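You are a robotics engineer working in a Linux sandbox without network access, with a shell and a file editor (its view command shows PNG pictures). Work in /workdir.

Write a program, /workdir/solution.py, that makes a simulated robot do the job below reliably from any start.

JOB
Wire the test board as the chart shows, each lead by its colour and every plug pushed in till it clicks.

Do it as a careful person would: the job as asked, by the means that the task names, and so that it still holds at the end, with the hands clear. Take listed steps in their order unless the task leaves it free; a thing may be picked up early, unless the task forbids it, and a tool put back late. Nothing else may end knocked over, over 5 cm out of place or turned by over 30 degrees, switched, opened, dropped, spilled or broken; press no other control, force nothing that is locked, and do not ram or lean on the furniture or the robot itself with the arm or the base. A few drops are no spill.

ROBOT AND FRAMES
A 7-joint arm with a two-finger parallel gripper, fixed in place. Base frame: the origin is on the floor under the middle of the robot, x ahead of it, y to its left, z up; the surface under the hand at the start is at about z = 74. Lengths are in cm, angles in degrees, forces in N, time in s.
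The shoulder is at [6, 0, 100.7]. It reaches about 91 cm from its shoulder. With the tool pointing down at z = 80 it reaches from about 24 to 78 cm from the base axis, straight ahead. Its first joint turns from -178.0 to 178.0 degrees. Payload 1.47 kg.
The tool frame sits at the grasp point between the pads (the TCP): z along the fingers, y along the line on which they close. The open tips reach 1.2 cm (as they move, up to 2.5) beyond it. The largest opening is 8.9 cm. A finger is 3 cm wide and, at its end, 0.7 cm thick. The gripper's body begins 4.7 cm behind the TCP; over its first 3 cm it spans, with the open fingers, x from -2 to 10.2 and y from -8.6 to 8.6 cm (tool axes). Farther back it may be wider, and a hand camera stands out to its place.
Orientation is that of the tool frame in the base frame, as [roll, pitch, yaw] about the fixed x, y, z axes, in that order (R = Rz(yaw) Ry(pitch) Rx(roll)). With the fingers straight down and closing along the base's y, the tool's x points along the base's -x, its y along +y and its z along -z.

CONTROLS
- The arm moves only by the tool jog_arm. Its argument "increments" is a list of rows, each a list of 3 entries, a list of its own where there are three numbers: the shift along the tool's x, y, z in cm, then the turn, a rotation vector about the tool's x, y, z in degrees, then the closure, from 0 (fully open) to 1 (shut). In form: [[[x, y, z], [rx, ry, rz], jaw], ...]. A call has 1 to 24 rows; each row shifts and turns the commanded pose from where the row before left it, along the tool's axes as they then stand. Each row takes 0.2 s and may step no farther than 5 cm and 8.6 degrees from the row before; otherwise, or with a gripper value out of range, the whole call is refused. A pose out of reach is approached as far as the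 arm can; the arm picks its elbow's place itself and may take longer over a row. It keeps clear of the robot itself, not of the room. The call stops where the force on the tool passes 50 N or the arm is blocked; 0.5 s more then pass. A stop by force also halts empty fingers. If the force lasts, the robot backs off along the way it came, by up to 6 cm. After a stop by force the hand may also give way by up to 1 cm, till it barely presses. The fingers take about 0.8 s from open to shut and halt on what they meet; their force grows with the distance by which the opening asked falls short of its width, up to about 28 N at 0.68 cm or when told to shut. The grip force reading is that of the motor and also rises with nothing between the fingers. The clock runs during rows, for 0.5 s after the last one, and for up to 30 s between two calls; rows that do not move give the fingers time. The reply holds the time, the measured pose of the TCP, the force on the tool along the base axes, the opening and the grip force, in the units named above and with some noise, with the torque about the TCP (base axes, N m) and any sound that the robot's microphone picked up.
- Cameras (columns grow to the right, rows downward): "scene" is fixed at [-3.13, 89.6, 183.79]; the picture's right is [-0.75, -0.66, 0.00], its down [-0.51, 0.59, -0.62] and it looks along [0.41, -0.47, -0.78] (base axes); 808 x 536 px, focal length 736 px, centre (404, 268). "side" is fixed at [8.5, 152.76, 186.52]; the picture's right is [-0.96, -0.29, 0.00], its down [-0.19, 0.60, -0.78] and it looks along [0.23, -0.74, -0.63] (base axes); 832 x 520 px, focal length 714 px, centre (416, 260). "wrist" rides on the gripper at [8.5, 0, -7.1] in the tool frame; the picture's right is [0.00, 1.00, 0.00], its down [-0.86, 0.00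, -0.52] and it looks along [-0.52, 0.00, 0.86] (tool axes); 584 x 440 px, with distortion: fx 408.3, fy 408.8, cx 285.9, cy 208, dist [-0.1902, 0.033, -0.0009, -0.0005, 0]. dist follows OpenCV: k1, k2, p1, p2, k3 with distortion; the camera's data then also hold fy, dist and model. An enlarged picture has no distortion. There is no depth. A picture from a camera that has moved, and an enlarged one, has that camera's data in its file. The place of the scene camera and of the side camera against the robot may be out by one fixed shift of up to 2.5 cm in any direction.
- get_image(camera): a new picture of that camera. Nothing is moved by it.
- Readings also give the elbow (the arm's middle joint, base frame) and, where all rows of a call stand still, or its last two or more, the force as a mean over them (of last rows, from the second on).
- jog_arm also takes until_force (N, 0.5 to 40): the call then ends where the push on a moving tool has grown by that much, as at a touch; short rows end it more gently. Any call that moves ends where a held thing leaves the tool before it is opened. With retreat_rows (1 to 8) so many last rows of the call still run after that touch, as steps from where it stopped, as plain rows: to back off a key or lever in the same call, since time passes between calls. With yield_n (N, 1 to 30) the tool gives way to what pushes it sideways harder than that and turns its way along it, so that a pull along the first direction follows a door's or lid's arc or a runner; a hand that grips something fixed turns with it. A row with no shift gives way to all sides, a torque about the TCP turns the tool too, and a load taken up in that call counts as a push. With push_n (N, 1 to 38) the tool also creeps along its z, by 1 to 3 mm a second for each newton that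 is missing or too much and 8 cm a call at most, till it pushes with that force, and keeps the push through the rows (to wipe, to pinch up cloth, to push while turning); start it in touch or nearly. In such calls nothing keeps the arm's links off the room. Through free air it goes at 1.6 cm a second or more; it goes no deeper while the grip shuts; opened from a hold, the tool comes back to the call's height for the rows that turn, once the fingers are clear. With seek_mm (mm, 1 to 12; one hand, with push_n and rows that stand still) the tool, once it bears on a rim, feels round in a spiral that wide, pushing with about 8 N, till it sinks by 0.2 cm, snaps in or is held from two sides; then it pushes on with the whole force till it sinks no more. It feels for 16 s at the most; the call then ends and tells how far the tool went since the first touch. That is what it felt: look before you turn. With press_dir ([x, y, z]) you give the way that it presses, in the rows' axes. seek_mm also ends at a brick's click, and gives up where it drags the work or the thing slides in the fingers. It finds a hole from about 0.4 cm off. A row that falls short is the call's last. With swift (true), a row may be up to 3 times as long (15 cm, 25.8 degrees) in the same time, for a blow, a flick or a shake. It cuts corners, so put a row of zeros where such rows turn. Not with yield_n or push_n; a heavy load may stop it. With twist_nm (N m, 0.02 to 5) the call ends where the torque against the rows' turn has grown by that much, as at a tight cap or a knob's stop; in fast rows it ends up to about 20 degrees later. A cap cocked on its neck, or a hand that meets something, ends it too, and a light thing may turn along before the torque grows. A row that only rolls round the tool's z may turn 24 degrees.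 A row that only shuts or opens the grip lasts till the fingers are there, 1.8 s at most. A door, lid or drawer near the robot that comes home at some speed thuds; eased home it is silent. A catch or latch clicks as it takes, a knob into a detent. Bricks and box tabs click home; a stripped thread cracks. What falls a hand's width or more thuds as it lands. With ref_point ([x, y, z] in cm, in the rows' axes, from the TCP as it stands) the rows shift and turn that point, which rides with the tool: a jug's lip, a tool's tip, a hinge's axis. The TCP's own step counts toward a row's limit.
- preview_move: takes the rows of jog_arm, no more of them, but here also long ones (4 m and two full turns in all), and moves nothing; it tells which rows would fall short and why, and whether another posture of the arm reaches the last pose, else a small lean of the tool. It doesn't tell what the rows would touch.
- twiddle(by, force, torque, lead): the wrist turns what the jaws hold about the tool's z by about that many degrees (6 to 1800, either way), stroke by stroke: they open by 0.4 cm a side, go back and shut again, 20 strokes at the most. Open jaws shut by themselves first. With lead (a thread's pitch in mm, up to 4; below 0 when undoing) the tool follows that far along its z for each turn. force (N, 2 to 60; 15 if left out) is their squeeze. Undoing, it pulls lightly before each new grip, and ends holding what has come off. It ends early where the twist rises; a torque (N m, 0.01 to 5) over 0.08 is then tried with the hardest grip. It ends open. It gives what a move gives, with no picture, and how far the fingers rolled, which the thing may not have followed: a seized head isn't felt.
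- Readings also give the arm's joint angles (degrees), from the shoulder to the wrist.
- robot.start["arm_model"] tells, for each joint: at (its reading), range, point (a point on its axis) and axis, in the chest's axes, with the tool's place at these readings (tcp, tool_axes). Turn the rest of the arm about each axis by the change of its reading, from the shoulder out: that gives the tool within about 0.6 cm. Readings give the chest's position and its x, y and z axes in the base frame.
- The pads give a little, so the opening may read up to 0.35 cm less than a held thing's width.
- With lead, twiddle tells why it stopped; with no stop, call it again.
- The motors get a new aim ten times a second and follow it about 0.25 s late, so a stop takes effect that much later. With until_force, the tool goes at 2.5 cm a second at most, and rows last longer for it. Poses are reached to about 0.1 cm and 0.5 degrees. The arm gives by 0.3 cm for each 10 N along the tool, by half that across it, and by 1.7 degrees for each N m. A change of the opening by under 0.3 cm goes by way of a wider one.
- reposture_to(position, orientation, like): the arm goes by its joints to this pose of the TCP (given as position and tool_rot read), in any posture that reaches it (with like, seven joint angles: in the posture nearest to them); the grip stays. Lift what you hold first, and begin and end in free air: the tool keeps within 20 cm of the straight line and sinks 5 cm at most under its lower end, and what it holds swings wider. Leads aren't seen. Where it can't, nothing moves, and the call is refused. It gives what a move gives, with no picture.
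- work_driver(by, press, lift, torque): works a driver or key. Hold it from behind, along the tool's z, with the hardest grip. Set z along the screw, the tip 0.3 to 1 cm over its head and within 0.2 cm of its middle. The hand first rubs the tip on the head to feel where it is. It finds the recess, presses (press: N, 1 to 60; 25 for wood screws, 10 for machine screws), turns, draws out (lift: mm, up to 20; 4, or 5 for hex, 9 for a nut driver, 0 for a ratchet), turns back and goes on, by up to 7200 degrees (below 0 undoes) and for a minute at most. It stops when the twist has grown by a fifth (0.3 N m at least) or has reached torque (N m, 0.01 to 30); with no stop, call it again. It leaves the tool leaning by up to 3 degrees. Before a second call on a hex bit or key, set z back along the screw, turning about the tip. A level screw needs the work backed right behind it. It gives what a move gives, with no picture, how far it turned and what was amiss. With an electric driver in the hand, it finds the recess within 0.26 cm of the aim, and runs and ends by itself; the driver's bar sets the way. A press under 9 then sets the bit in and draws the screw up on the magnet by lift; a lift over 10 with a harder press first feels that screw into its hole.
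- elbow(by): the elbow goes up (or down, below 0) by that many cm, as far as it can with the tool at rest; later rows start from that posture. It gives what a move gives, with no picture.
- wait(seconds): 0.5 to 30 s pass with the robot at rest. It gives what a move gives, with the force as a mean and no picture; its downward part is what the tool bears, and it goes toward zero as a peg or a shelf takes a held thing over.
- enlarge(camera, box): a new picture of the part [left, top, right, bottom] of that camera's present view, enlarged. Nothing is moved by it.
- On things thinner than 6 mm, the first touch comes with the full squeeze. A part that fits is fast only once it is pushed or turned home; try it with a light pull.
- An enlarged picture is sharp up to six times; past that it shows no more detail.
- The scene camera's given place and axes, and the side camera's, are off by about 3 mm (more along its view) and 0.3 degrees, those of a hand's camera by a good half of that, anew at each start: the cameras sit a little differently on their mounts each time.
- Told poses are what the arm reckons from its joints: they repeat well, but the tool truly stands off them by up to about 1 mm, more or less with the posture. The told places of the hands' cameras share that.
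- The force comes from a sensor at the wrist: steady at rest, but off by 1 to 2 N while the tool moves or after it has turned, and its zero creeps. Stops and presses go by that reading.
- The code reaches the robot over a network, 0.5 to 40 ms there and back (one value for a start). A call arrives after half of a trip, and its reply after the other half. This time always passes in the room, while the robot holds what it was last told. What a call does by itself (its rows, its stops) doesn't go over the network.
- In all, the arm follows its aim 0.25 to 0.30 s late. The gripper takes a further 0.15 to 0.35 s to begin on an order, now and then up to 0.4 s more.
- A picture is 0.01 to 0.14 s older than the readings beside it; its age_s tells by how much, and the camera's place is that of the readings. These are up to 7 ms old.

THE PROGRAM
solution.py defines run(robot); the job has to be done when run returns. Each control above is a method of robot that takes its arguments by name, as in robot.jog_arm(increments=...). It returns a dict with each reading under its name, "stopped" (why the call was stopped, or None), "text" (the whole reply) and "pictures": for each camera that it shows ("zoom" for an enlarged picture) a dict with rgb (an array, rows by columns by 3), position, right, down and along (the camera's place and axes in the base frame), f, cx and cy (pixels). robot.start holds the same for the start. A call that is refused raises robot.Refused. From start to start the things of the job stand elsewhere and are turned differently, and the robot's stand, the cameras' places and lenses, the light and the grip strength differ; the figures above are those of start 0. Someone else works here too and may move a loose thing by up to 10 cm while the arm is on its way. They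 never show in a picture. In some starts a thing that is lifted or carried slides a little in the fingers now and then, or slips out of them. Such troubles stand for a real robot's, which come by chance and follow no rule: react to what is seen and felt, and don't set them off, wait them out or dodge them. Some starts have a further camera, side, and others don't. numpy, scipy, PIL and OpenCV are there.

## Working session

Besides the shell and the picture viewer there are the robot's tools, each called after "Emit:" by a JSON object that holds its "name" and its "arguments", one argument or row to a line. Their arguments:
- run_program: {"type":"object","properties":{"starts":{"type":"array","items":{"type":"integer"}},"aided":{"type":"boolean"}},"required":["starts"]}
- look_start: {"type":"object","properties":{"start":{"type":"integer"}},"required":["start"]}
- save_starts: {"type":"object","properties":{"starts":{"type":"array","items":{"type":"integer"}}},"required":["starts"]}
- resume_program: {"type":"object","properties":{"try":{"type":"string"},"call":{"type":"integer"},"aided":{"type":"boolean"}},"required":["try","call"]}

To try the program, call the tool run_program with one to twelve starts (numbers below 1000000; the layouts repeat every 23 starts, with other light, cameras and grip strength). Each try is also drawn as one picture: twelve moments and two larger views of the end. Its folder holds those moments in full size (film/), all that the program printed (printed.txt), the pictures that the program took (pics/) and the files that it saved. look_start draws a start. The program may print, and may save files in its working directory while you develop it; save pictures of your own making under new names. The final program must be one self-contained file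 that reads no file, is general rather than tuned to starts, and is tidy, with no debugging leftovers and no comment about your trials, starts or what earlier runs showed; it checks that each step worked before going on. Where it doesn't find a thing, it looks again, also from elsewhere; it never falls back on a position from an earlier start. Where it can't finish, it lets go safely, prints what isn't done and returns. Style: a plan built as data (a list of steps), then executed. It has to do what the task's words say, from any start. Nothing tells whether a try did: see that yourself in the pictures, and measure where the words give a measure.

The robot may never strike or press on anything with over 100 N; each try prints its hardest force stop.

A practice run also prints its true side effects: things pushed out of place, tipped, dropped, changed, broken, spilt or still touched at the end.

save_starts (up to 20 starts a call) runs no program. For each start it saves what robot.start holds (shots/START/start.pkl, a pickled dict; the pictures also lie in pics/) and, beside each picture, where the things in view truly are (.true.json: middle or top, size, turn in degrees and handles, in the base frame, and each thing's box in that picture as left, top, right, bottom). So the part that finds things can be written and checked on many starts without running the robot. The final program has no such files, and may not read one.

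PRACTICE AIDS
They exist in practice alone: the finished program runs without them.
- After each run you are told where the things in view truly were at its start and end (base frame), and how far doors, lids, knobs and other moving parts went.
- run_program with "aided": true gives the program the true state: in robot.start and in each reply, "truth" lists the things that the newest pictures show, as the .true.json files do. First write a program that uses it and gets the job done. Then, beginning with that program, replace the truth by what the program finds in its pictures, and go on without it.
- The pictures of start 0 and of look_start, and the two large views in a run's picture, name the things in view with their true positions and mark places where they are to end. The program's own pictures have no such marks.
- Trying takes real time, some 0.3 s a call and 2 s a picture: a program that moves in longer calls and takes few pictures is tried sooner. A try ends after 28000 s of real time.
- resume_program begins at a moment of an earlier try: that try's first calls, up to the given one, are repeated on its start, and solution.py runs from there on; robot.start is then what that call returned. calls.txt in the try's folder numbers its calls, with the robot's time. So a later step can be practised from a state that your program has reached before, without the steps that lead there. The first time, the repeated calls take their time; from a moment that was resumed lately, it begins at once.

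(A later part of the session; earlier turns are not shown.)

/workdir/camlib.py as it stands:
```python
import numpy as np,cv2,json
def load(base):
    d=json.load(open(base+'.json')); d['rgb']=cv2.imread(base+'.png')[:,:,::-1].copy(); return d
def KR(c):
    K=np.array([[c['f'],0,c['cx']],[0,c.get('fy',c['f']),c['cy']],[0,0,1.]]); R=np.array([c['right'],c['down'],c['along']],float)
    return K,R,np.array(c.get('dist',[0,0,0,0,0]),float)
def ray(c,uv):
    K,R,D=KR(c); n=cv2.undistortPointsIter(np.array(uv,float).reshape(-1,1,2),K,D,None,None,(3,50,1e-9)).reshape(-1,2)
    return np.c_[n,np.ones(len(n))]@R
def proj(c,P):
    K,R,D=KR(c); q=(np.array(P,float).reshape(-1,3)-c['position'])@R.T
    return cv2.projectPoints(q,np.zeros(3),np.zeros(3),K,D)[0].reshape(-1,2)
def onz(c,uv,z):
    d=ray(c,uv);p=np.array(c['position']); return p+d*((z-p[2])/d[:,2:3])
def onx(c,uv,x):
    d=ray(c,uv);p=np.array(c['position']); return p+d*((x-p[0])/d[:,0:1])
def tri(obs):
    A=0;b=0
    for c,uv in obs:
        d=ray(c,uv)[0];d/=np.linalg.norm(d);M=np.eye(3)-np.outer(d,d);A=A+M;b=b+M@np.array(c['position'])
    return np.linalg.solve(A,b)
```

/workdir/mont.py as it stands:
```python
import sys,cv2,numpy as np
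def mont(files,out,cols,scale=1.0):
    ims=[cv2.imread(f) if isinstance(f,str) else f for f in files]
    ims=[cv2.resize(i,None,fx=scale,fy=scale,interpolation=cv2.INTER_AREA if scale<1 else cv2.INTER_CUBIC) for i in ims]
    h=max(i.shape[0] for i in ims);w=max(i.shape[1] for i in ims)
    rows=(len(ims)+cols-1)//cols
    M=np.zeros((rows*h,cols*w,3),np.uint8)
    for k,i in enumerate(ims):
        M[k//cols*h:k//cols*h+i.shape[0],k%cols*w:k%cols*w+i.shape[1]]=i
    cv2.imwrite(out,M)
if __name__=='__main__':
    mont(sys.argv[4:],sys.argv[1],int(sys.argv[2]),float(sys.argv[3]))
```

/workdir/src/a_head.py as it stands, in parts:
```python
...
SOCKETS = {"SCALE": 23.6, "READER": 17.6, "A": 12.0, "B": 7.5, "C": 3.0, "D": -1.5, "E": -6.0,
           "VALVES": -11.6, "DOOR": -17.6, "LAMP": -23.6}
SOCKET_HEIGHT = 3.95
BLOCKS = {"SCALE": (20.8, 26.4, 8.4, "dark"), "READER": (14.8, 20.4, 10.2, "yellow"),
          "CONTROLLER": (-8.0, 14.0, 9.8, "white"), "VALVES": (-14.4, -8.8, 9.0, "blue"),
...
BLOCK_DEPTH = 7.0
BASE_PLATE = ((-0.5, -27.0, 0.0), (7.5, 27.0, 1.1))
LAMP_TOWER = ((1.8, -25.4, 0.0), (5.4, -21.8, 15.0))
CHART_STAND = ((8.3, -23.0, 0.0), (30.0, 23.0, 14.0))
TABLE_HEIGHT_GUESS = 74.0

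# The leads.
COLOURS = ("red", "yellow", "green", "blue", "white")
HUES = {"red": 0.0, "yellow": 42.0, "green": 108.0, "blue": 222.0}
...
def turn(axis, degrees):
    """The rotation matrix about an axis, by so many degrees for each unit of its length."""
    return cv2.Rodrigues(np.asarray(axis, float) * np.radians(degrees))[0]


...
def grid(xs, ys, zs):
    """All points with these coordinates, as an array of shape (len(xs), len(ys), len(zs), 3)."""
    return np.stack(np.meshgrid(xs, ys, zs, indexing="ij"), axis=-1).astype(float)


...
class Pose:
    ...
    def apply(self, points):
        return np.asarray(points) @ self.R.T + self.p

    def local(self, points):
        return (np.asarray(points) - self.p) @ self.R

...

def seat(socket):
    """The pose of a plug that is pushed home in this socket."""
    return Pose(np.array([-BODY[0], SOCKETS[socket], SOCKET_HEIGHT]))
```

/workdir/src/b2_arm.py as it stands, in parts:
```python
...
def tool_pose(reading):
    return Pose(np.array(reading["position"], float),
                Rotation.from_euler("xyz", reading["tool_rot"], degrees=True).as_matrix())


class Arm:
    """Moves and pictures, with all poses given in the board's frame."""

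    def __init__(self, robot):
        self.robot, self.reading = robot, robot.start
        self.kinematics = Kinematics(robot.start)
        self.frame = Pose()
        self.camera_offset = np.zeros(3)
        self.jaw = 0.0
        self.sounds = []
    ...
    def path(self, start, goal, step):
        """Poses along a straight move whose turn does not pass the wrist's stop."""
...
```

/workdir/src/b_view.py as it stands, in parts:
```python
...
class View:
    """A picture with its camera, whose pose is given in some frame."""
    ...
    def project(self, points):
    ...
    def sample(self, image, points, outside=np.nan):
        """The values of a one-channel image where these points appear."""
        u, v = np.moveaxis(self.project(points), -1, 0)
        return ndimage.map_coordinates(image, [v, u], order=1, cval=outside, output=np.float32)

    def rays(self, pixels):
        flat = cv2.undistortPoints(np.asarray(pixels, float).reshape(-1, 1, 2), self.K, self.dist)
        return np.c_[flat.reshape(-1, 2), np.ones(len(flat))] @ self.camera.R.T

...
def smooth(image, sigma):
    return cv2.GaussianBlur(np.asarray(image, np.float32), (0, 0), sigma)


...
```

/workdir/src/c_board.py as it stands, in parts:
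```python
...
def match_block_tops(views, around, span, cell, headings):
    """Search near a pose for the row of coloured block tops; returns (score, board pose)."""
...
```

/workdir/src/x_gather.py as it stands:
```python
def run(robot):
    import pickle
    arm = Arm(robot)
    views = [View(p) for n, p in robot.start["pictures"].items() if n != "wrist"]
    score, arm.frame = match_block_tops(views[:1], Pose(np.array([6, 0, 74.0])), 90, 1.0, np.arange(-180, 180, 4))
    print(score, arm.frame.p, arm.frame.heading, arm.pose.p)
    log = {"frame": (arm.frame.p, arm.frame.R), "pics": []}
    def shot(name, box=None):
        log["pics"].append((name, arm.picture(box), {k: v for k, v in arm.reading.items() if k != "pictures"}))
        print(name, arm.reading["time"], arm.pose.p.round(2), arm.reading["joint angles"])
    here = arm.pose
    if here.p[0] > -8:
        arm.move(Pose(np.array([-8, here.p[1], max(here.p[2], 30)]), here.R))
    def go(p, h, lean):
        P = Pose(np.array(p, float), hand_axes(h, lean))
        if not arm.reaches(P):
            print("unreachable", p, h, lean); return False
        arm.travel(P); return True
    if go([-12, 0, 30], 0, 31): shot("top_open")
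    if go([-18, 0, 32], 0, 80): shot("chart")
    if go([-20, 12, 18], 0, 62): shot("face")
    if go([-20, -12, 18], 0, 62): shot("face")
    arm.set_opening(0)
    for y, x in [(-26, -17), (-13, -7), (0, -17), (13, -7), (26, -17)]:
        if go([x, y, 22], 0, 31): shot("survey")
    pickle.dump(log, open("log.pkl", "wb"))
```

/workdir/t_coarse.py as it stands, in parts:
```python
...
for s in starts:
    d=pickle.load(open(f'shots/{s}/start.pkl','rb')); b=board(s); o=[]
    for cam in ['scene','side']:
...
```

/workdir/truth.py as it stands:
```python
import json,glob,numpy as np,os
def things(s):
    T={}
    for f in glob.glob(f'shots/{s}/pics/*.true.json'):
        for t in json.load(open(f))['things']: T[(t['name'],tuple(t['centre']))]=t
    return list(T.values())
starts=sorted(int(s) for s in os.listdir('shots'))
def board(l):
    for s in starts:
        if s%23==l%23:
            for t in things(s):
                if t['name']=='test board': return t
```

View /workdir/v/m1.png

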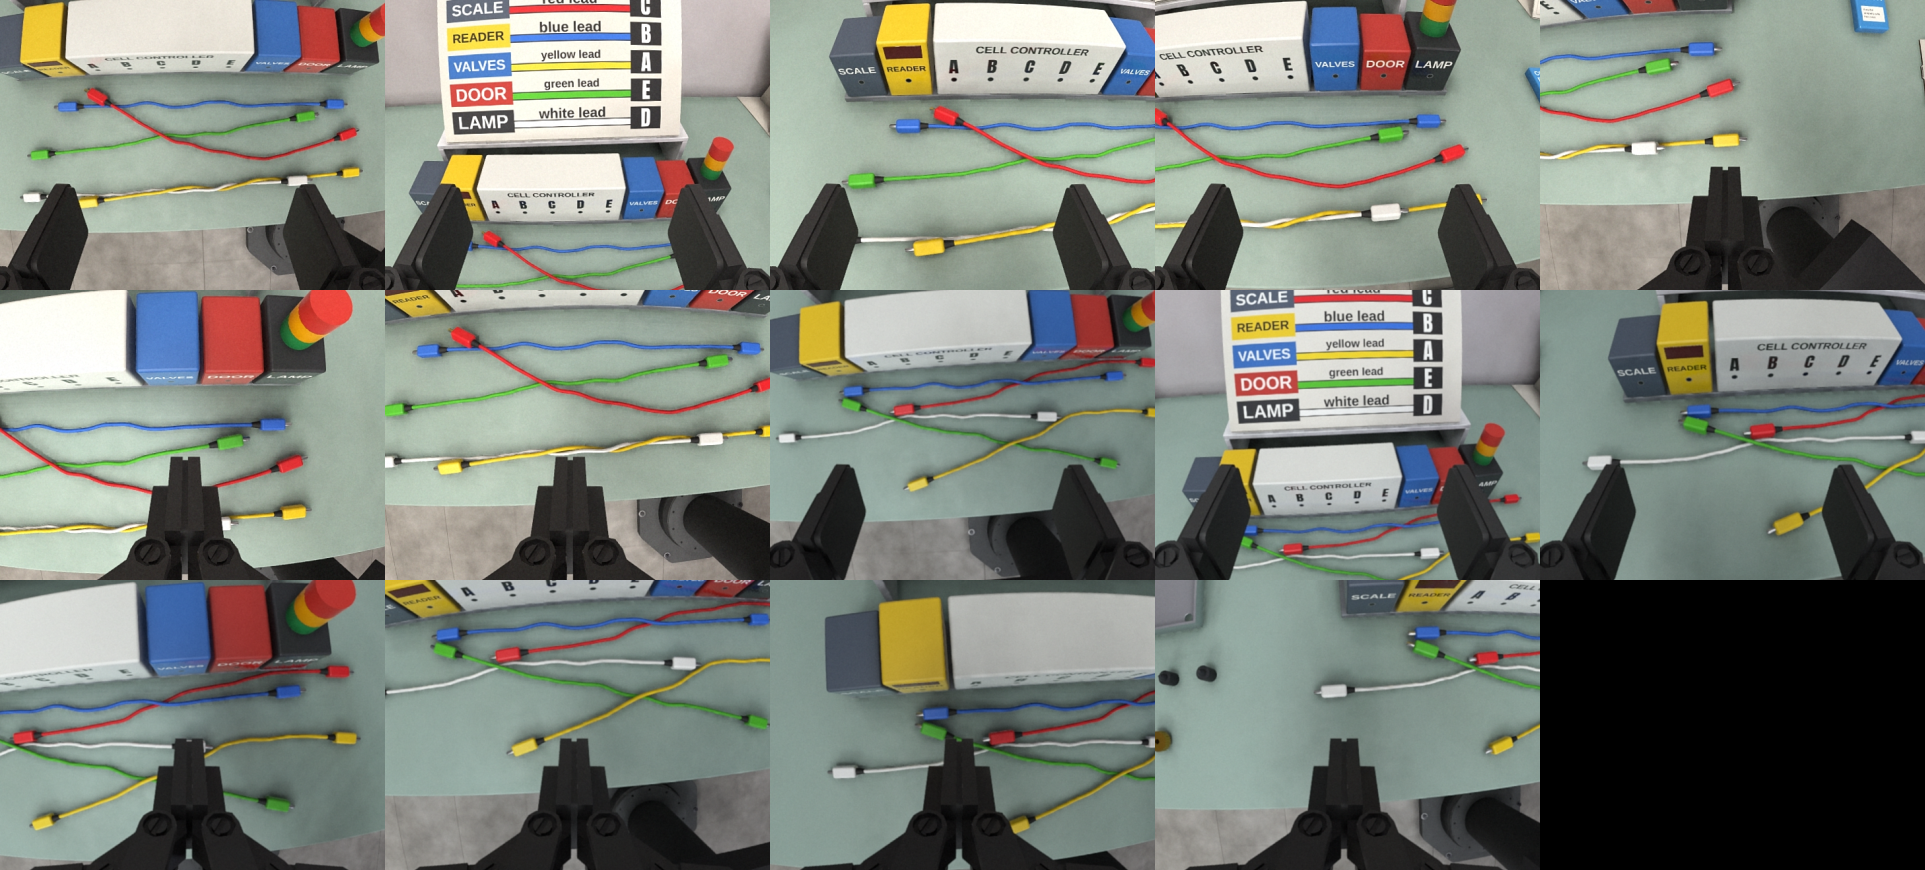

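```bash
cd /workdir; python3 - <<'EOF'
s=open('/workdir/src/c_board.py').read()
s+='''

def camera_offset(picture, tool):
    """How far the wrist camera sits from its told place, from the open fingertips; or None."""
    view = View(picture, tool)
    shade = np.log(smooth(view.rgb.mean(axis=-1), 0.8) + 10)
    cell, steps = 0.02, np.arange(-70, 71) * 0.02
    out, ahead, _ = np.moveaxis(grid(steps[45:-45], steps[45:-45], [0])[:, :, 0], -1, 0)
    kernels = [np.sign(across) * (np.abs(across) < 0.11) * (along < -0.04) for across, along in ((out, ahead), (ahead, out))]
    corners, pixels = [], []
    for side in (-1, 1):
        corner = OPEN_TIP_CORNER * [1, side, 1]
        points = corner + grid([0], side * steps, steps)[0]
        patch = view.sample(shade, points, 0.0)
        edges = [cv2.filter2D(patch, -1, (k / np.abs(k).sum() * 2).astype(np.float32)) for k in kernels]
        best = np.unravel_index(np.argmax((edges[0] + edges[1] + np.minimum(*edges))[30:-30, 30:-30]), (81, 81))
        if min(edge[30:, 30:][best] for edge in edges) < 0.35:
            return None
        corners.append(corner)
        pixels.append(view.project(points[30:, 30:][best]))
    fit = least_squares(lambda offset: (View(picture, tool, offset).project(corners) - pixels).ravel(), np.zeros(3))
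    return fit.x if np.abs(fit.fun).max() < 1.5 and np.abs(fit.x).max() < 0.6 else None


def find_sockets(view, board, span):
    """The pixels of the sockets in view, each sought within span of where this board pose puts it."""
    cell = 0.04
    steps = np.arange(-span - 0.5, span + 0.5, cell)
    radius = np.hypot(*np.mgrid[-11:12, -11:12]) * cell
    ring, hole = (radius > 0.3) & (radius < 0.42), radius < 0.22
    kernel = (ring / ring.sum() - hole / hole.sum()).astype(np.float32)
    shade = np.log(smooth(view.rgb.mean(axis=-1), 0.5) + 15)
    found = {}
    for name, place in SOCKETS.items():
        points = board.apply(grid([0], place + steps, SOCKET_HEIGHT + steps)[0])
        patch = view.sample(shade, points)
        if not np.isnan(patch).any():
            response = cv2.matchTemplate(patch, kernel, cv2.TM_CCOEFF)
            i, j = np.unravel_index(np.argmax(response), response.shape)
            if response[i, j] > 0.12:
                found[name] = view.project(points[i + 11, j + 11])
    return found


def fit_board(views):
    """The board's pose from its sockets, in the views' frame; returns (sockets that agree, pose)."""
    def pose(v):
        return Pose(v[:3], turn(Z, v[3]))

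    def errors(v, seen):
        return np.array([view.project(pose(v).apply([0, SOCKETS[name], SOCKET_HEIGHT])) - pixel
                         for view, name, pixel in seen]).reshape(-1, 2)

    values = np.zeros(4)
    for span in (1.0, 0.3):
        seen = [(view, *item) for view in views for item in find_sockets(view, pose(values), span).items()]
        if len(seen) < 5:
            return set(), Pose()
        values = least_squares(lambda v: errors(v, seen).ravel(), values, loss="soft_l1", f_scale=0.7).x
    close = np.linalg.norm(errors(values, seen), axis=-1) < 2.5
    return {name for (_, name, _), good in zip(seen, close) if good}, pose(values)
'''
open('/workdir/src/c_board.py','w').write(s)
s=open('/workdir/src/a_head.py').read()
s=s.replace("\nX, Y, Z","OPEN_TIP_CORNER = np.array([1.5, 5.17, 1.12])\n\nX, Y, Z")
open('/workdir/src/a_head.py','w').write(s)
EOF
cat > dev.py <<'EOF'
import pickle,time,glob,os,sys,json
SRC=['a_head','b_view','b2_arm','c_board','d_leads','e_grasp','f_job']
exec(''.join(open(f'/workdir/src/{n}.py').read() for n in SRC if os.path.exists(f'/workdir/src/{n}.py')))
np.set_printoptions(precision=2,suppress=True,linewidth=170)
from mont import mont
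def bgr(rgb): return np.ascontiguousarray(np.clip(rgb,0,255).astype(np.uint8)[:,:,::-1])
EOF
cat > t1.py <<'EOF'
from dev import *
from truth import starts
O=[]
for s in starts:
    d=pickle.load(open(f'shots/{s}/start.pkl','rb')); o=camera_offset(d['pictures']['wrist'],tool_pose(d))
    if o is not None: O.append(o)
O=np.array(O); print(len(O),O.mean(0),O.std(0),abs(O).max(0))
for f in sorted(glob.glob('runs/011_*/log.pkl')):
    L=pickle.load(open(f,'rb')); F=Pose(*L['frame']); print(f)
    offs=[camera_offset(p,tool_pose(r)) for n,p,r in L['pics'] if n!='survey']; print('  ',offs)
    off=[o for o in offs if o is not None][0]
    t=time.time()
    sc,P=match_block_tops([View(p,F,off) for n,p,r in L['pics'] if n in('top_open','face')],Pose(),5,0.25,np.arange(-12,12.1,1)); F=F@P
    V=[View(p,F,off) for n,p,r in L['pics'] if n=='face']
    good,Q=fit_board(V); print('  ',sc,P.p,P.heading,len(good),Q.p,Q.heading,time.time()-t); F=F@Q
    print('   centre',F.apply([3.5,0,0]),F.heading)
    for n,p,r in L['pics']:
        if n in('face','chart'):
            v=View(p,F,off); print('    ',n,' '.join('%s %s'%(k,(px-v.project(np.array([0,SOCKETS[k],SOCKET_HEIGHT]))).round(1)) for k,px in find_sockets(v,Pose(),0.3).items()))
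    pickle.dump((F.p,F.R,off),open(f.replace('log','fit'),'wb'))
EOF
python3 t1.py
```

```text
53 [0.05 0.   0.11] [0.11 0.15 0.21] [0.28 0.31 0.48]
runs/011_start1/log.pkl
   [array([0.14, 0.02, 0.04]), None, array([0.15, 0.03, 0.08]), array([0.12, 0.04, 0.07])]
   1.0844271 [0.75 1.5  0.  ] -1.0 10 [-0.51 -0.03  0.01] -0.4716293313020246 6.729453086853027
   centre [ 9.48 68.69 74.01] 90.52837066869797
     chart SCALE [-1.3 -1.1] A [-0.9 -0.5] B [-0.8 -0.4] C [-0.8 -0.4] D [-0.8 -0.4] E [-0.7 -0.2] VALVES [-0.7 -0.2] DOOR [-1.1  0. ] LAMP [-0.1  1.2]
     face SCALE [-0.4  0. ] READER [ 0. -0.] A [0.  0.3] B [-0.   0.3] C [-0.1  0.3] D [-0.3  0.6] E [0.1 0.6] VALVES [-0.   0.6]
     face B [-0.2 -0.9] C [ 0.1 -0.6] D [ 0.2 -0.6] E [ 0.3 -0.7] VALVES [-0.  -0.3] DOOR [ 0.  -0.3] LAMP [ 0. -0.]
runs/011_start15/log.pkl
   [array([ 0.25, -0.08,  0.43]), None, array([ 0.25, -0.06,  0.46]), array([ 0.25, -0.05,  0.49])]
   1.107957 [1.75 0.5  0.  ] 1.0 10 [-0.47 -0.08  0.01] 0.10939609341137556 6.668692111968994
   centre [70.55 -5.24 74.01] -46.89060390658862
     chart READER [0.5 1. ] A [-0.7 -0. ] B [-0.8 -0.2] C [-0.4 -0.2] D [-0.4 -0.2] E [-0.3 -0.2] VALVES [-0.7 -0.2] DOOR [-1.4  0.1]
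     face SCALE [-0.9  0. ] READER [-0.5  0. ] A [ 0. -0.] B [-0.   0.3] C [-0.1  0.3] D [-0.1  0.3] E [-0.2  0.3] VALVES [-0.6  0.3]
     face B [-0.2 -0.3] C [-0.2 -0.3] D [-0.1 -0.3] E [-0.1 -0.3] VALVES [ 0.5 -0. ] DOOR [0. 0.] LAMP [ 0. -0.]
runs/011_start17/log.pkl
   [array([-0.04, -0.01,  0.16]), None, array([-0.06, -0.  ,  0.16]), array([-0.14,  0.03,  0.4 ])]
   1.0567975 [-0.75 -1.75  0.  ] 0.0 10 [-0.61  0.04  0.05] -1.2649143546703543 6.568241357803345
   centre [69.14 17.21 74.05] -1.2649143546703543
     chart SCALE [-1.9 -1.5] READER [0.1 0.2] A [ 0.1 -0.8] B [ 0.2 -0.8] C [-0.  -0.8] D [ 0.1 -0.8] E [-0.1 -1. ] VALVES [-0.4 -0.8]
     face SCALE [ 1. -0.] READER [1. 0.] A [0.5 0. ] B [0.5 0. ] C [0.5 0. ] D [ 0.2 -0.3] E [ 0.2 -0.3]
     face A [ 0. -0.] B [0. 0.] C [-0. -0.] D [ 0. -0.] E [-0.5 -0. ] VALVES [-0.5 -0. ] DOOR [-0.5 -0. ] LAMP [-0.9 -0. ]
runs/011_start2/log.pkl
   [array([-0.09,  0.19, -0.21]), None, array([-0.07,  0.18, -0.16])]
   1.0865443 [ 1.  -0.5  0. ] 4.0 8 [-0.45 -0.09 -0.01] -0.05862356898774274 5.950502634048462
   centre [58.01 23.33 73.99] -0.05862356898774267
     chart SCALE [4.  1.6] A [-0.7 -1. ] B [-0.6 -1. ] C [-0.8 -1. ] D [-0.7 -1. ] E [-0.5 -1. ] VALVES [-0.7 -0.9]
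     face SCALE [0. 0.] READER [ 0. -0.] A [ 0. -0.] B [-0. -0.] C [ 0. -0.] D [ 0. -0.] E [ 0. -0.] VALVES [ 0. -0.]
runs/011_start21/log.pkl
   [array([-0.09, -0.03,  0.34]), None, array([-0.05, -0.05,  0.27])]
   1.0555135 [ 1.5 -2.   0. ] -2.0 8 [-0.39 -0.05 -0.04] -0.09917016400515839 6.090742588043213
   centre [ 56.81 -26.75  73.96] -46.09917016400515
     chart SCALE [-0.2  0.8] READER [-0.  -0.8] A [ 0.2 -0.6] B [ 0.3 -0.6] C [-0.  -0.6] D [ 0.1 -0.6] E [ 0.2 -0.6] VALVES [ 0.2 -0.6]
     face SCALE [ 0. -0.] READER [ 0. -0.] A [ 0. -0.] B [-0. -0.] C [ 0. -0.] D [ 0. -0.] E [ 0. -0.] VALVES [ 0. -0.]
runs/011_start9/log.pkl
   [array([0.15, 0.01, 0.14]), array([0.18, 0.03, 0.15])]
   1.0918003 [1. 1. 0.] 0.0 8 [-0.63  0.05  0.07] 0.3471717383713383 5.8937599658966064
   centre [59.87  7.07 74.07] 0.3471717383713383
     face SCALE [ 0. -0.] READER [ 0. -0.] A [ 0. -0.] B [-0. -0.] C [ 0. -0.] D [ 0. -0.] E [ 0. -0.] VALVES [ 0. -0.]
```

```bash
cd /workdir; sed -i 's/OPEN_TIP_CORNER = .*/OPEN_TIP_CORNER = np.array([1.55, 5.14, 1.05])/' src/a_head.py; python3 t1.py | grep -v '^     '; cat > t2.py <<'EOF'
from dev import *
def views(s,names):
    L=pickle.load(open(f'runs/011_start{s}/log.pkl','rb')); p,R,off=pickle.load(open(f'runs/011_start{s}/fit.pkl','rb'))
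    return [View(q,Pose(p,R),off) for n,q,r in L['pics'] if n in names]
def rect(v,P): return np.stack([v.sample(v.rgb[...,c],P,0) for c in range(3)],-1)
if __name__=='__main__':
  for s in (1,15,17):
    V=views(s,['face'])
    for (z0,z1,y0,y1) in ((4.9,9.0,-7,6),(3.3,4.6,-7,6)):
        best=[]
        for x in np.arange(-1,1,.05):
            P=grid([x],np.arange(y0,y1,.05),np.arange(z0,z1,.05))[0]
            a,b=[v.sample(v.rgb.mean(-1),P,0) for v in V]; best.append((np.corrcoef(a.ravel(),b.ravel())[0,1],x))
        print(s,z0,max(best))
  V=views(1,['face','chart','top_open']); ims=[]
  P=grid([0.1],np.arange(28,-28,-.035),np.arange(11,-1,-.035))[0].transpose(1,0,2)
  ims=[bgr(rect(v,P)) for v in V[1:]]
  P=grid(np.arange(12,-3,-.035),np.arange(28,-28,-.035),[9.8])[:,:,0]; ims.append(bgr(rect(V[0],P)))
  cv2.imwrite('v/m1.png',np.vstack(ims))
EOF
python3 t2.py
```

```text
53 [0.05 0.01 0.09] [0.11 0.15 0.2 ] [0.27 0.31 0.48]
runs/011_start1/log.pkl
   [array([0.15, 0.03, 0.04]), None, array([0.16, 0.04, 0.04]), array([0.13, 0.04, 0.06])]
   1.0843316 [0.75 1.5  0.  ] -1.0 10 [-0.52 -0.04  0.02] -0.4599733969037561 6.635525465011597
   centre [ 9.49 68.68 74.02] 90.54002660309625
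runs/011_start15/log.pkl
   [array([ 0.25, -0.07,  0.42]), None, array([ 0.25, -0.05,  0.44]), array([ 0.24, -0.04,  0.46])]
   1.1083755 [1.75 0.5  0.  ] 1.0 10 [-0.49 -0.08  0.03] 0.12638738208177733 6.000566720962524
   centre [70.55 -5.22 74.03] -46.873612617918226
runs/011_start17/log.pkl
   [array([-0.05, -0.01,  0.14]), None, array([-0.07,  0.  ,  0.13]), array([-0.14,  0.04,  0.39])]
   1.0587052 [-0.75 -1.75  0.  ] 0.0 10 [-0.61  0.04  0.07] -1.2687158057178478 6.047717809677124
   centre [69.14 17.22 74.07] -1.2687158057178478
runs/011_start2/log.pkl
   [array([-0.08,  0.19, -0.22]), None, array([-0.06,  0.18, -0.2 ])]
   1.0867413 [ 1.  -0.5  0. ] 4.0 8 [-0.47 -0.09 -0.01] -0.04867310508592224 5.4817588329315186
   centre [57.99 23.33 73.99] -0.048673105085922166
runs/011_start21/log.pkl
   [array([-0.1 , -0.03,  0.3 ]), None, array([-0.05, -0.05,  0.26])]
   1.0573255 [ 1.5 -2.   0. ] -2.0 8 [-0.41 -0.04 -0.02] -0.08518350847877657 5.766141891479492
   centre [ 56.8  -26.73  73.98] -46.08518350847877
runs/011_start9/log.pkl
   [array([0.14, 0.01, 0.13]), array([0.18, 0.04, 0.14])]
   1.0918984 [1. 1. 0.] 0.0 8 [-0.66  0.06  0.09] 0.30810165675814444 6.063025712966919
   centre [59.84  7.08 74.09] 0.30810165675814444
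1 4.9 (np.float64(0.8520552033334177), np.float64(0.05000000000000093))
1 3.3 (np.float64(0.8440994595059087), np.float64(8.881784197001252e-16))
15 4.9 (np.float64(0.9578958099220825), np.float64(0.05000000000000093))
15 3.3 (np.float64(0.9503514654758617), np.float64(8.881784197001252e-16))
17 4.9 (np.float64(0.980318651643777), np.float64(8.881784197001252e-16))
17 3.3 (np.float64(0.9650621765234804), np.float64(-0.049999999999999156))
```

View /workdir/v/m1.png

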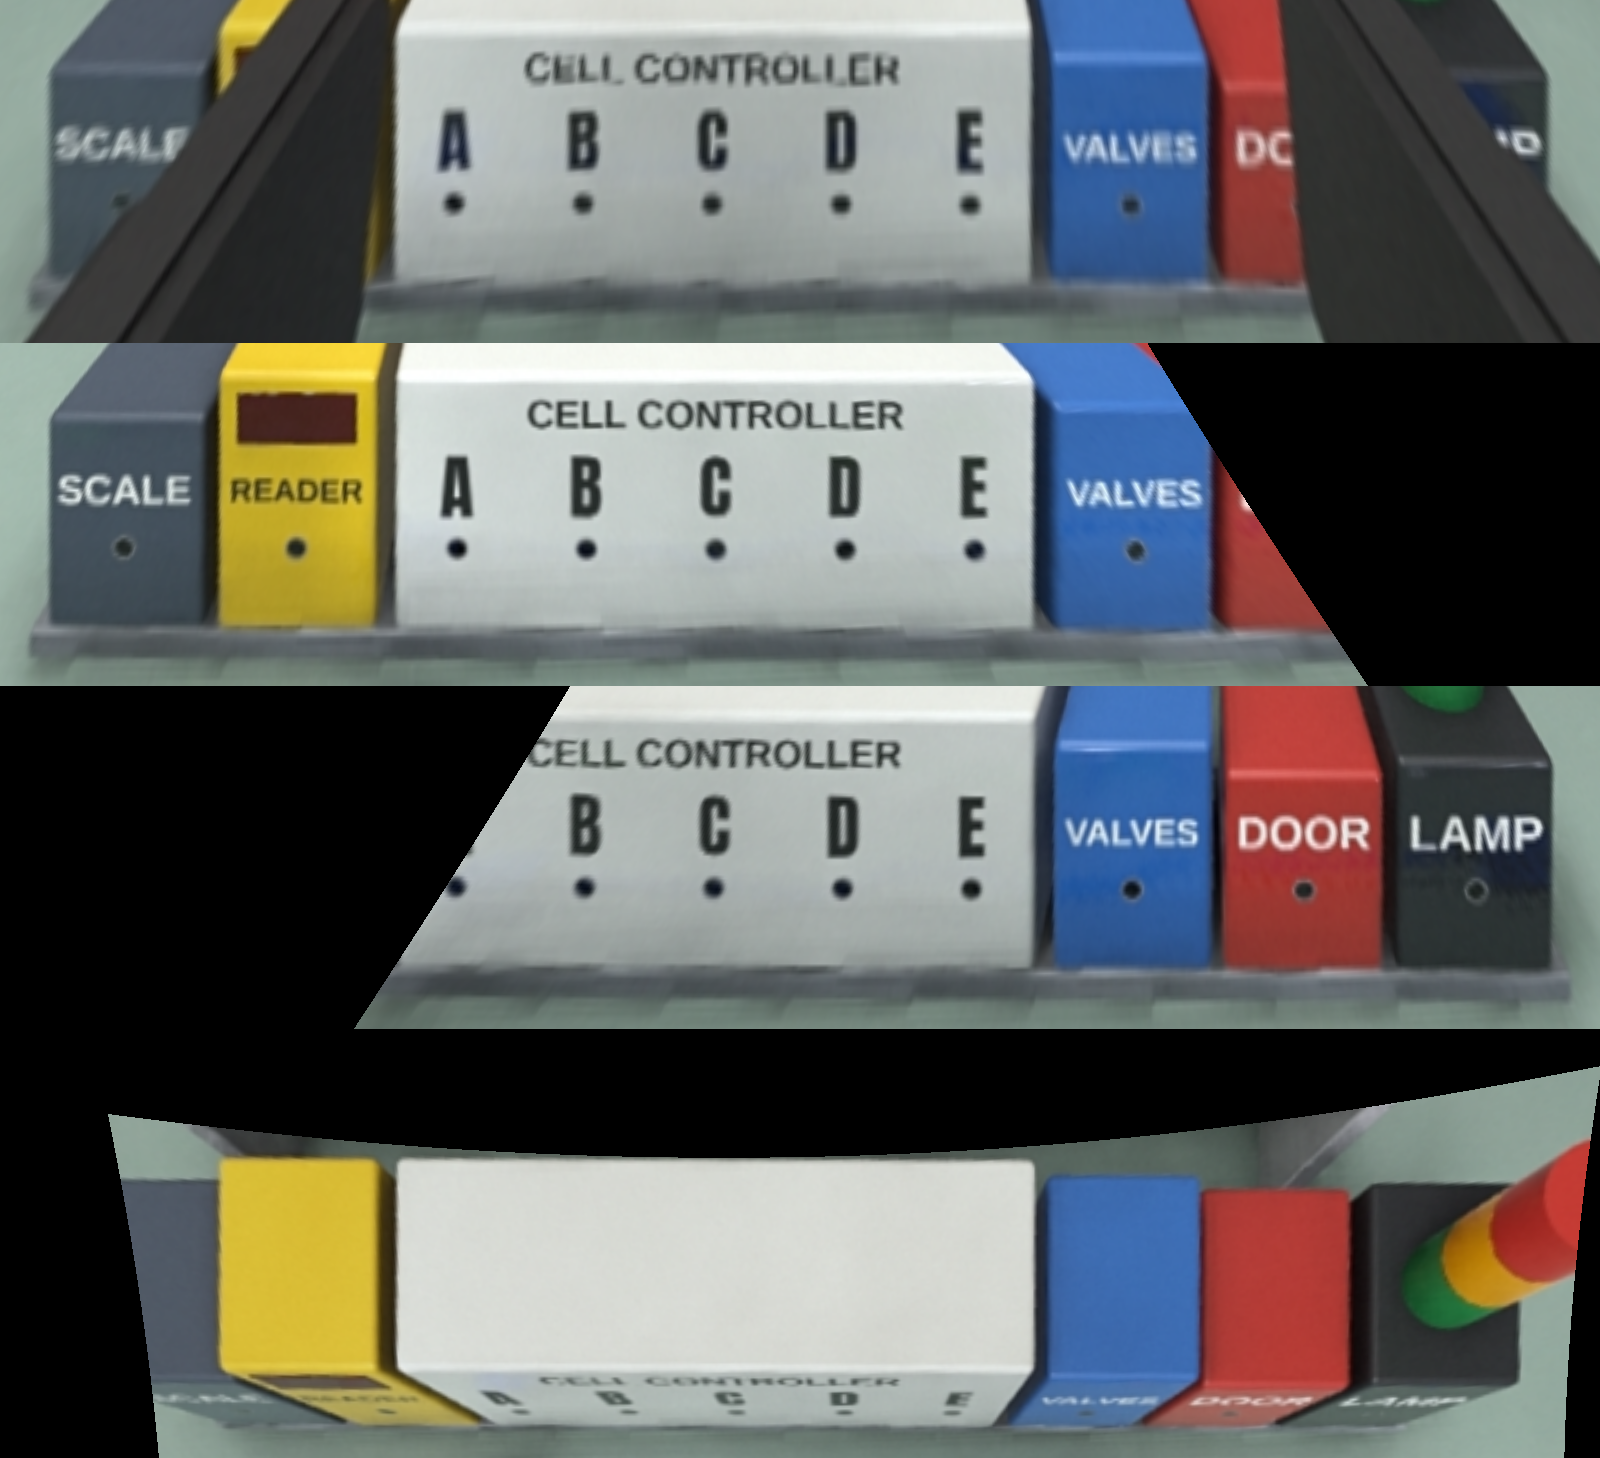

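```bash
cd /workdir; sed -i 's/OPEN_TIP_CORNER = .*/OPEN_TIP_CORNER = np.array([1.55, 5.18, 1.05])/; s/^BLOCK_DEPTH = .*/BLOCK_DEPTH = 7.4/; s/14.8, 20.4, 10.2/14.8, 20.4, 10.0/; s/(7.5, 27.0, 1.1)/(8.0, 27.0, 1.2)/' src/a_head.py; cat > t3.py <<'EOF'
from dev import *
from camlib import load
from t2 import rect
pics={n:load('runs/010_start0/pics/'+n) for n in ['004_wrist','007_wrist','011_wrist','014_wrist','017_wrist','019_wrist','000_scene']}
F=Pose(np.array([62,32,74.]))
g,Q=fit_board([View(pics[n],F) for n in ['004_wrist','007_wrist','011_wrist']]); F=F@Q; print(F.p,F.heading)
V={n:View(p,F) for n,p in pics.items()}
def plane(x0,t,s,y): # chart plane through (x0,z=10.8)
    G=grid(s,y,[0])[:,:,0]; return np.stack([x0+G[...,0]*np.sin(np.radians(t)),G[...,1],10.8+G[...,0]*np.cos(np.radians(t))],-1)
res=[]
for x0 in np.arange(7,11,.1):
  for t in np.arange(15,40,1):
    c=0
    for n,ys in (('014_wrist',np.arange(3,20,.1)),('017_wrist',np.arange(-20,-3,.1))):
        P=plane(x0,t,np.arange(0.5,6,.1),ys); a,b=[V[k].sample(V[k].rgb.mean(-1),P) for k in ('019_wrist',n)]; m=~np.isnan(a+b); c+=np.corrcoef(a[m],b[m])[0,1]
    res.append((c,x0,t))
print(sorted(res)[-4:]); _,x0,t=max(res)
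ims=[bgr(rect(V['019_wrist'],plane(x0,t,np.arange(34,-2,-.05),np.arange(23,-23,-.05))))for t in (t,t-3)]
cv2.imwrite('v/m1.png',np.hstack(ims))
EOF
python3 t3.py
```

```text
[61.94 31.96 73.97] -0.054013557137460415
[(np.float64(1.651277780511893), np.float64(8.699999999999994), np.int64(30)), (np.float64(1.6551159111479232), np.float64(8.599999999999994), np.int64(33)), (np.float64(1.6562379185937397), np.float64(8.699999999999994), np.int64(31)), (np.float64(1.6566185635395472), np.float64(8.599999999999994), np.int64(32))]
```

View /workdir/v/m1.png

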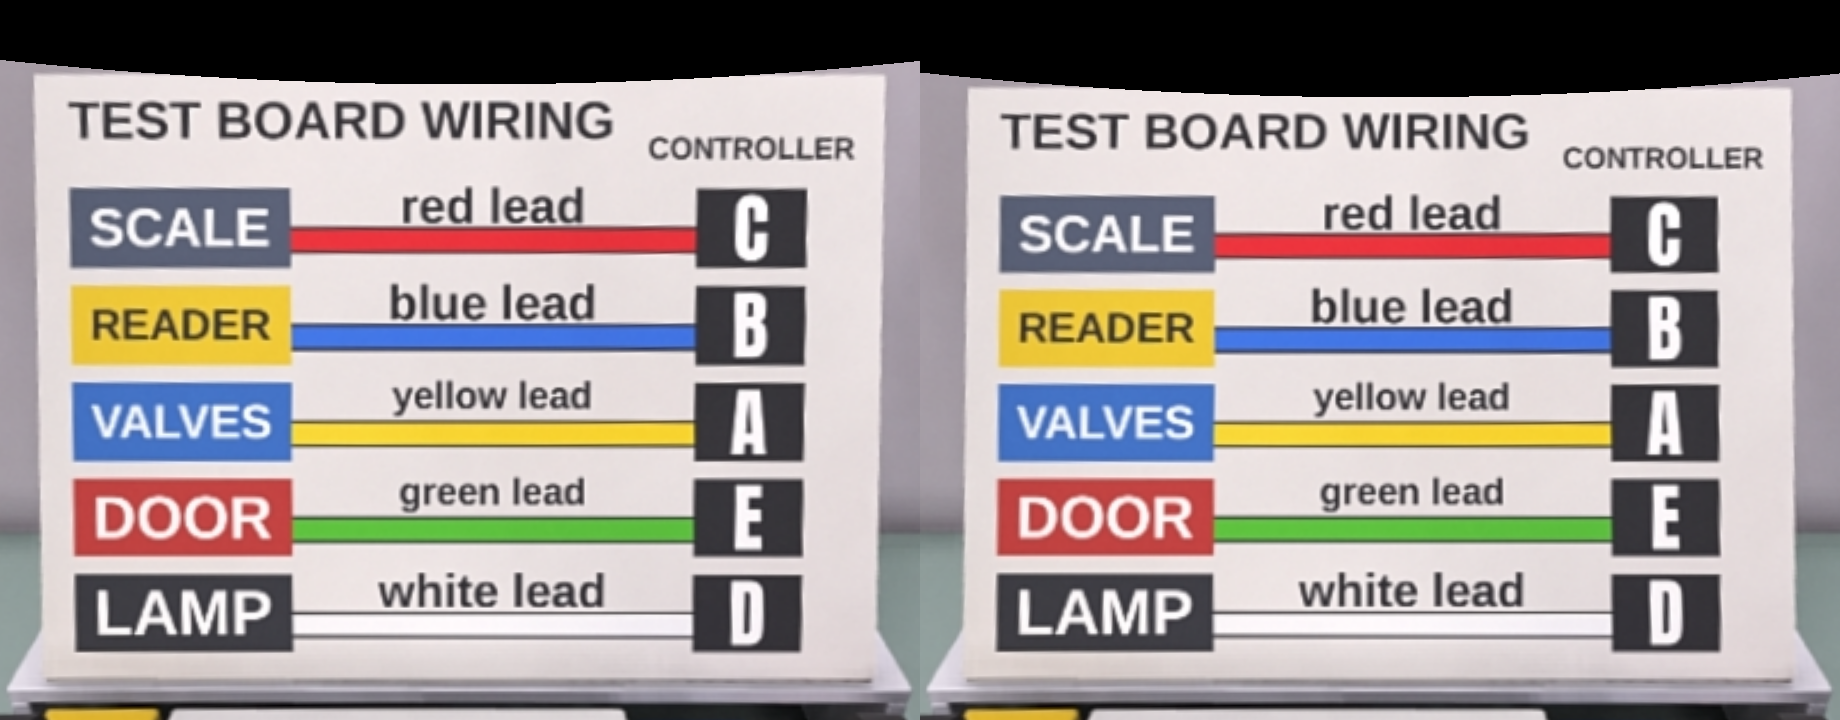

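```bash
cd /workdir; cat > t4.py <<'EOF'
from dev import *
from truth import *
for l in range(23):
    b=board(l); ch=[t for s in starts if s%23==l for t in things(s) if t['name']=='wiring chart']
    if b and ch:
        T=Pose(np.r_[b['centre'][:2],74],turn(Z,b['yaw']+90))@Pose(np.array([-3.8,0,0]))
        print(l,T.local(ch[0]['centre']),ch[0]['yaw']-b['yaw'],ch[0].get('size'),b.get('size'))
    else: print(l,bool(b),bool(ch))
EOF
python3 t4.py;  python3 mont.py v/m1.png 3 1 $(for s in 1 15 17 2 21; do ls runs/011_start$s/pics/*wrist.png | sed -n 3p; done)
```

```text
0 True False
1 True False
2 True False
3 True False
4 True False
5 True False
6 True False
7 True False
8 True False
9 True False
10 True False
11 True False
12 True False
13 True False
14 True False
15 True False
16 True False
17 True False
18 False False
19 False False
20 True False
21 [19.64 -3.9  23.3 ] 1.0 [42.0, 19.3, 26.5] [54.0, 7.9, 15.0]
22 True False
```

View /workdir/v/m1.png

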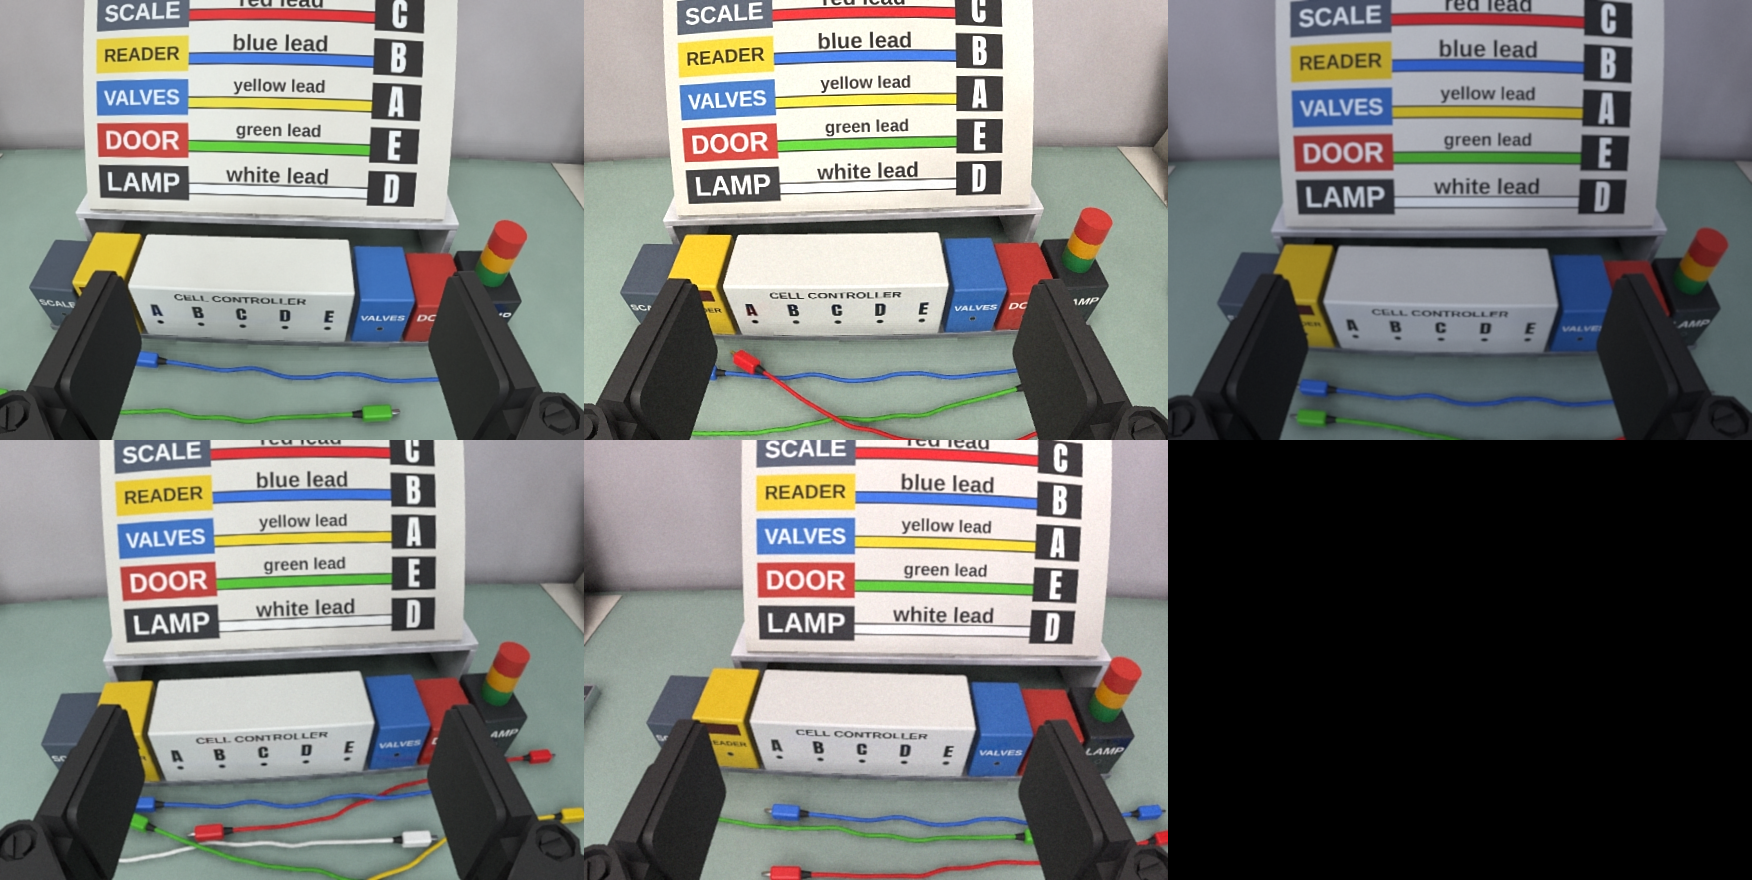

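```bash
cd /workdir; python3 - <<'EOF'
s=open('/workdir/src/c_board.py').read()
s+='''

def read_chart(view, face_views):
    """The chart's rows as (device, lead colour, controller socket), or None if they are unclear."""
    cell = 0.1
    up, left, _ = np.moveaxis(grid(np.arange(33, -4, -cell), np.arange(29, -29, -cell), [0])[:, :, 0], -1, 0)
    sheet = view.colours(CHART.apply(np.stack([0 * up, left, up], axis=-1)), 0.0)
    found = []
    for scale in np.arange(0.86, 1.13, 0.02):
        pattern = np.ones((int(25 * scale / cell), int(38.5 * scale / cell)), np.float32)
        for row in CHART_ROWS:
            for span in (CHART_LABEL, CHART_LETTER):
                pattern[tuple(slice(*np.int32(np.array(edges) * scale / cell)) for edges in ((row - 1.9, row + 1.9), span))] = 0
        _, score, _, (x, y) = cv2.minMaxLoc(cv2.matchTemplate(sheet.min(axis=-1), pattern, cv2.TM_CCOEFF_NORMED))
        found.append((score, scale, x, y))
    score, scale, x, y = max(found)
    if score < 0.45:
        return None
    sheet = cv2.resize(sheet[y:, x:], None, fx=1 / scale, fy=1 / scale)

    def part(top, bottom, span):
        return sheet[int(top / cell):int(bottom / cell), int(span[0] / cell):int(span[1] / cell)]

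    def mismatch(patch, tints):
        tint = np.median(patch, axis=(0, 1)) / np.median(part(0, 25, CHART_STRIPE), axis=(0, 1))
        return [np.linalg.norm(tint - other) for other in tints.values()]

    letters = {}
    for face, letter in itertools.product(face_views, "ABCDE"):
        steps = np.arange(20, -21, -1) * cell / CHART_LETTER_SCALE
        patch = face.colours(grid([0], SOCKETS[letter] + steps[7:-7], LETTER_HEIGHT + steps[2:-2])[0]).mean(axis=-1).T
        if not np.isnan(patch).any():
            letters.setdefault(letter, []).append(-patch)
    if len(letters) < 5:
        return None
    devices = [mismatch(part(row - 1.6, row + 1.6, CHART_LABEL), DEVICE_TINTS) for row in CHART_ROWS]
    leads = [mismatch(part(row + 0.3, row + 0.8, CHART_STRIPE), LEAD_TINTS) for row in CHART_ROWS]
    sockets = [[-max(cv2.matchTemplate(part(row - 2.5, row + 2.5, CHART_LETTER).mean(axis=-1), patch,
                                       cv2.TM_CCOEFF_NORMED).max() for patch in patches)
                for patches in letters.values()] for row in CHART_ROWS]
    columns = [[list(names)[i] for i in np.argmin(costs, axis=1)]
               for costs, names in ((devices, DEVICE_TINTS), (leads, LEAD_TINTS), (sockets, letters))]
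    #DBG print(score, scale, np.array(devices), np.array(leads), np.array(sockets), sep="\\n")
    return list(zip(*columns)) if all(len(set(column)) == len(CHART_ROWS) for column in columns) else None
'''
open('/workdir/src/c_board.py','w').write(s)
s=open('/workdir/src/a_head.py').read()
s=s.replace("BASE_PLATE = ((-0.5,","BASE_PLATE = ((-0.3,")
s=s.replace("CHART_STAND = ((8.3, -23.0, 0.0), (30.0, 23.0, 14.0))","CHART_STAND = ((7.5, -28.0, 0.0), (30.0, 28.0, 12.0))")
s=s.replace('''
# The leads.''','''
# The chart: where its rows and columns lie from its table's top left corner, and its tints against the paper.
CHART_ROWS = 3.0 + 4.75 * np.arange(5)
CHART_LABEL, CHART_STRIPE, CHART_LETTER = (1.1, 12.0), (15.0, 29.0), (32.0, 37.4)
CHART_LETTER_SCALE, LETTER_HEIGHT = 1.57, 5.95
DEVICE_TINTS = {"SCALE": (0.4, 0.44, 0.53), "READER": (1.0, 0.9, 0.28), "VALVES": (0.3, 0.52, 0.88),
                "DOOR": (0.82, 0.32, 0.3), "LAMP": (0.26, 0.27, 0.29)}
LEAD_TINTS = {"red": (0.95, 0.24, 0.25), "yellow": (1.03, 0.95, 0.28), "green": (0.4, 0.85, 0.3),
              "blue": (0.28, 0.52, 1.0), "white": (1.03, 1.05, 1.08)}

# The leads.''')
s=s.replace('''

def seat(''','''CHART = Pose(np.array([9.5, 0.0, 10.8]), turn(Y, 30))  # roughly: its lower edge, with z up the sheet


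def seat(''')
open('/workdir/src/a_head.py','w').write(s)
s=open('/workdir/src/b_view.py').read()
s=s.replace('''    def rays(''','''    def colours(self, points, outside=np.nan):
        return np.stack([self.sample(self.rgb[..., c], points, outside) for c in range(3)], axis=-1)

    def rays(''')
open('/workdir/src/b_view.py','w').write(s)
s=open('/workdir/dev.py').read()
s=s.replace("exec(''.join(open(f'/workdir/src/{n}.py').read() for n in SRC if os.path.exists(f'/workdir/src/{n}.py')))","_s=''.join(open(f'/workdir/src/{n}.py').read() for n in SRC if os.path.exists(f'/workdir/src/{n}.py'))\nif os.environ.get('DBG'): _s=_s.replace('#DBG ','')\nopen('/tmp/_dev.py','w').write(_s)\nexec(compile(_s,'/tmp/_dev.py','exec'))")
open('/workdir/dev.py','w').write(s)
EOF
cat > t5.py <<'EOF'
from dev import *
from camlib import load
F=Pose(np.array([61.94,31.96,73.97]))
V=[View(load('runs/010_start0/pics/'+n),F) for n in ['019_wrist','004_wrist','011_wrist']]
t=time.time(); print(read_chart(V[0],V[1:]),time.time()-t)
from t2 import views
for s in (17,21): print(read_chart(views(s,['chart'])[0],views(s,['face'])))
EOF
DBG=1 python3 t5.py
```

```text
0.5455965995788574
1.02
[[0.02 0.79 0.36 0.5  0.34]
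 [0.83 0.04 1.03 0.63 1.  ]
 [0.39 1.   0.02 0.82 0.66]
 [0.5  0.59 0.8  0.04 0.59]
 [0.29 0.94 0.61 0.54 0.04]]
[[0.07 0.71 0.87 1.07 1.14]
 [1.07 1.14 0.81 0.04 0.9 ]
 [0.74 0.07 0.69 1.2  0.86]
 [0.85 0.63 0.04 0.81 1.02]
 [1.27 0.88 1.13 1.03 0.12]]
[[-0.93 -0.84 -0.66 -0.76 -0.82]
 [-0.86 -0.91 -0.76 -0.83 -0.94]
 [-0.74 -0.79 -0.71 -0.94 -0.8 ]
 [-0.65 -0.69 -0.94 -0.67 -0.73]
 [-0.87 -0.95 -0.69 -0.83 -0.91]]
[('SCALE', 'red', 'C'), ('READER', 'blue', 'B'), ('VALVES', 'yellow', 'A'), ('DOOR', 'green', 'E'), ('LAMP', 'white', 'D')] 1.0350351333618164
None
None
```

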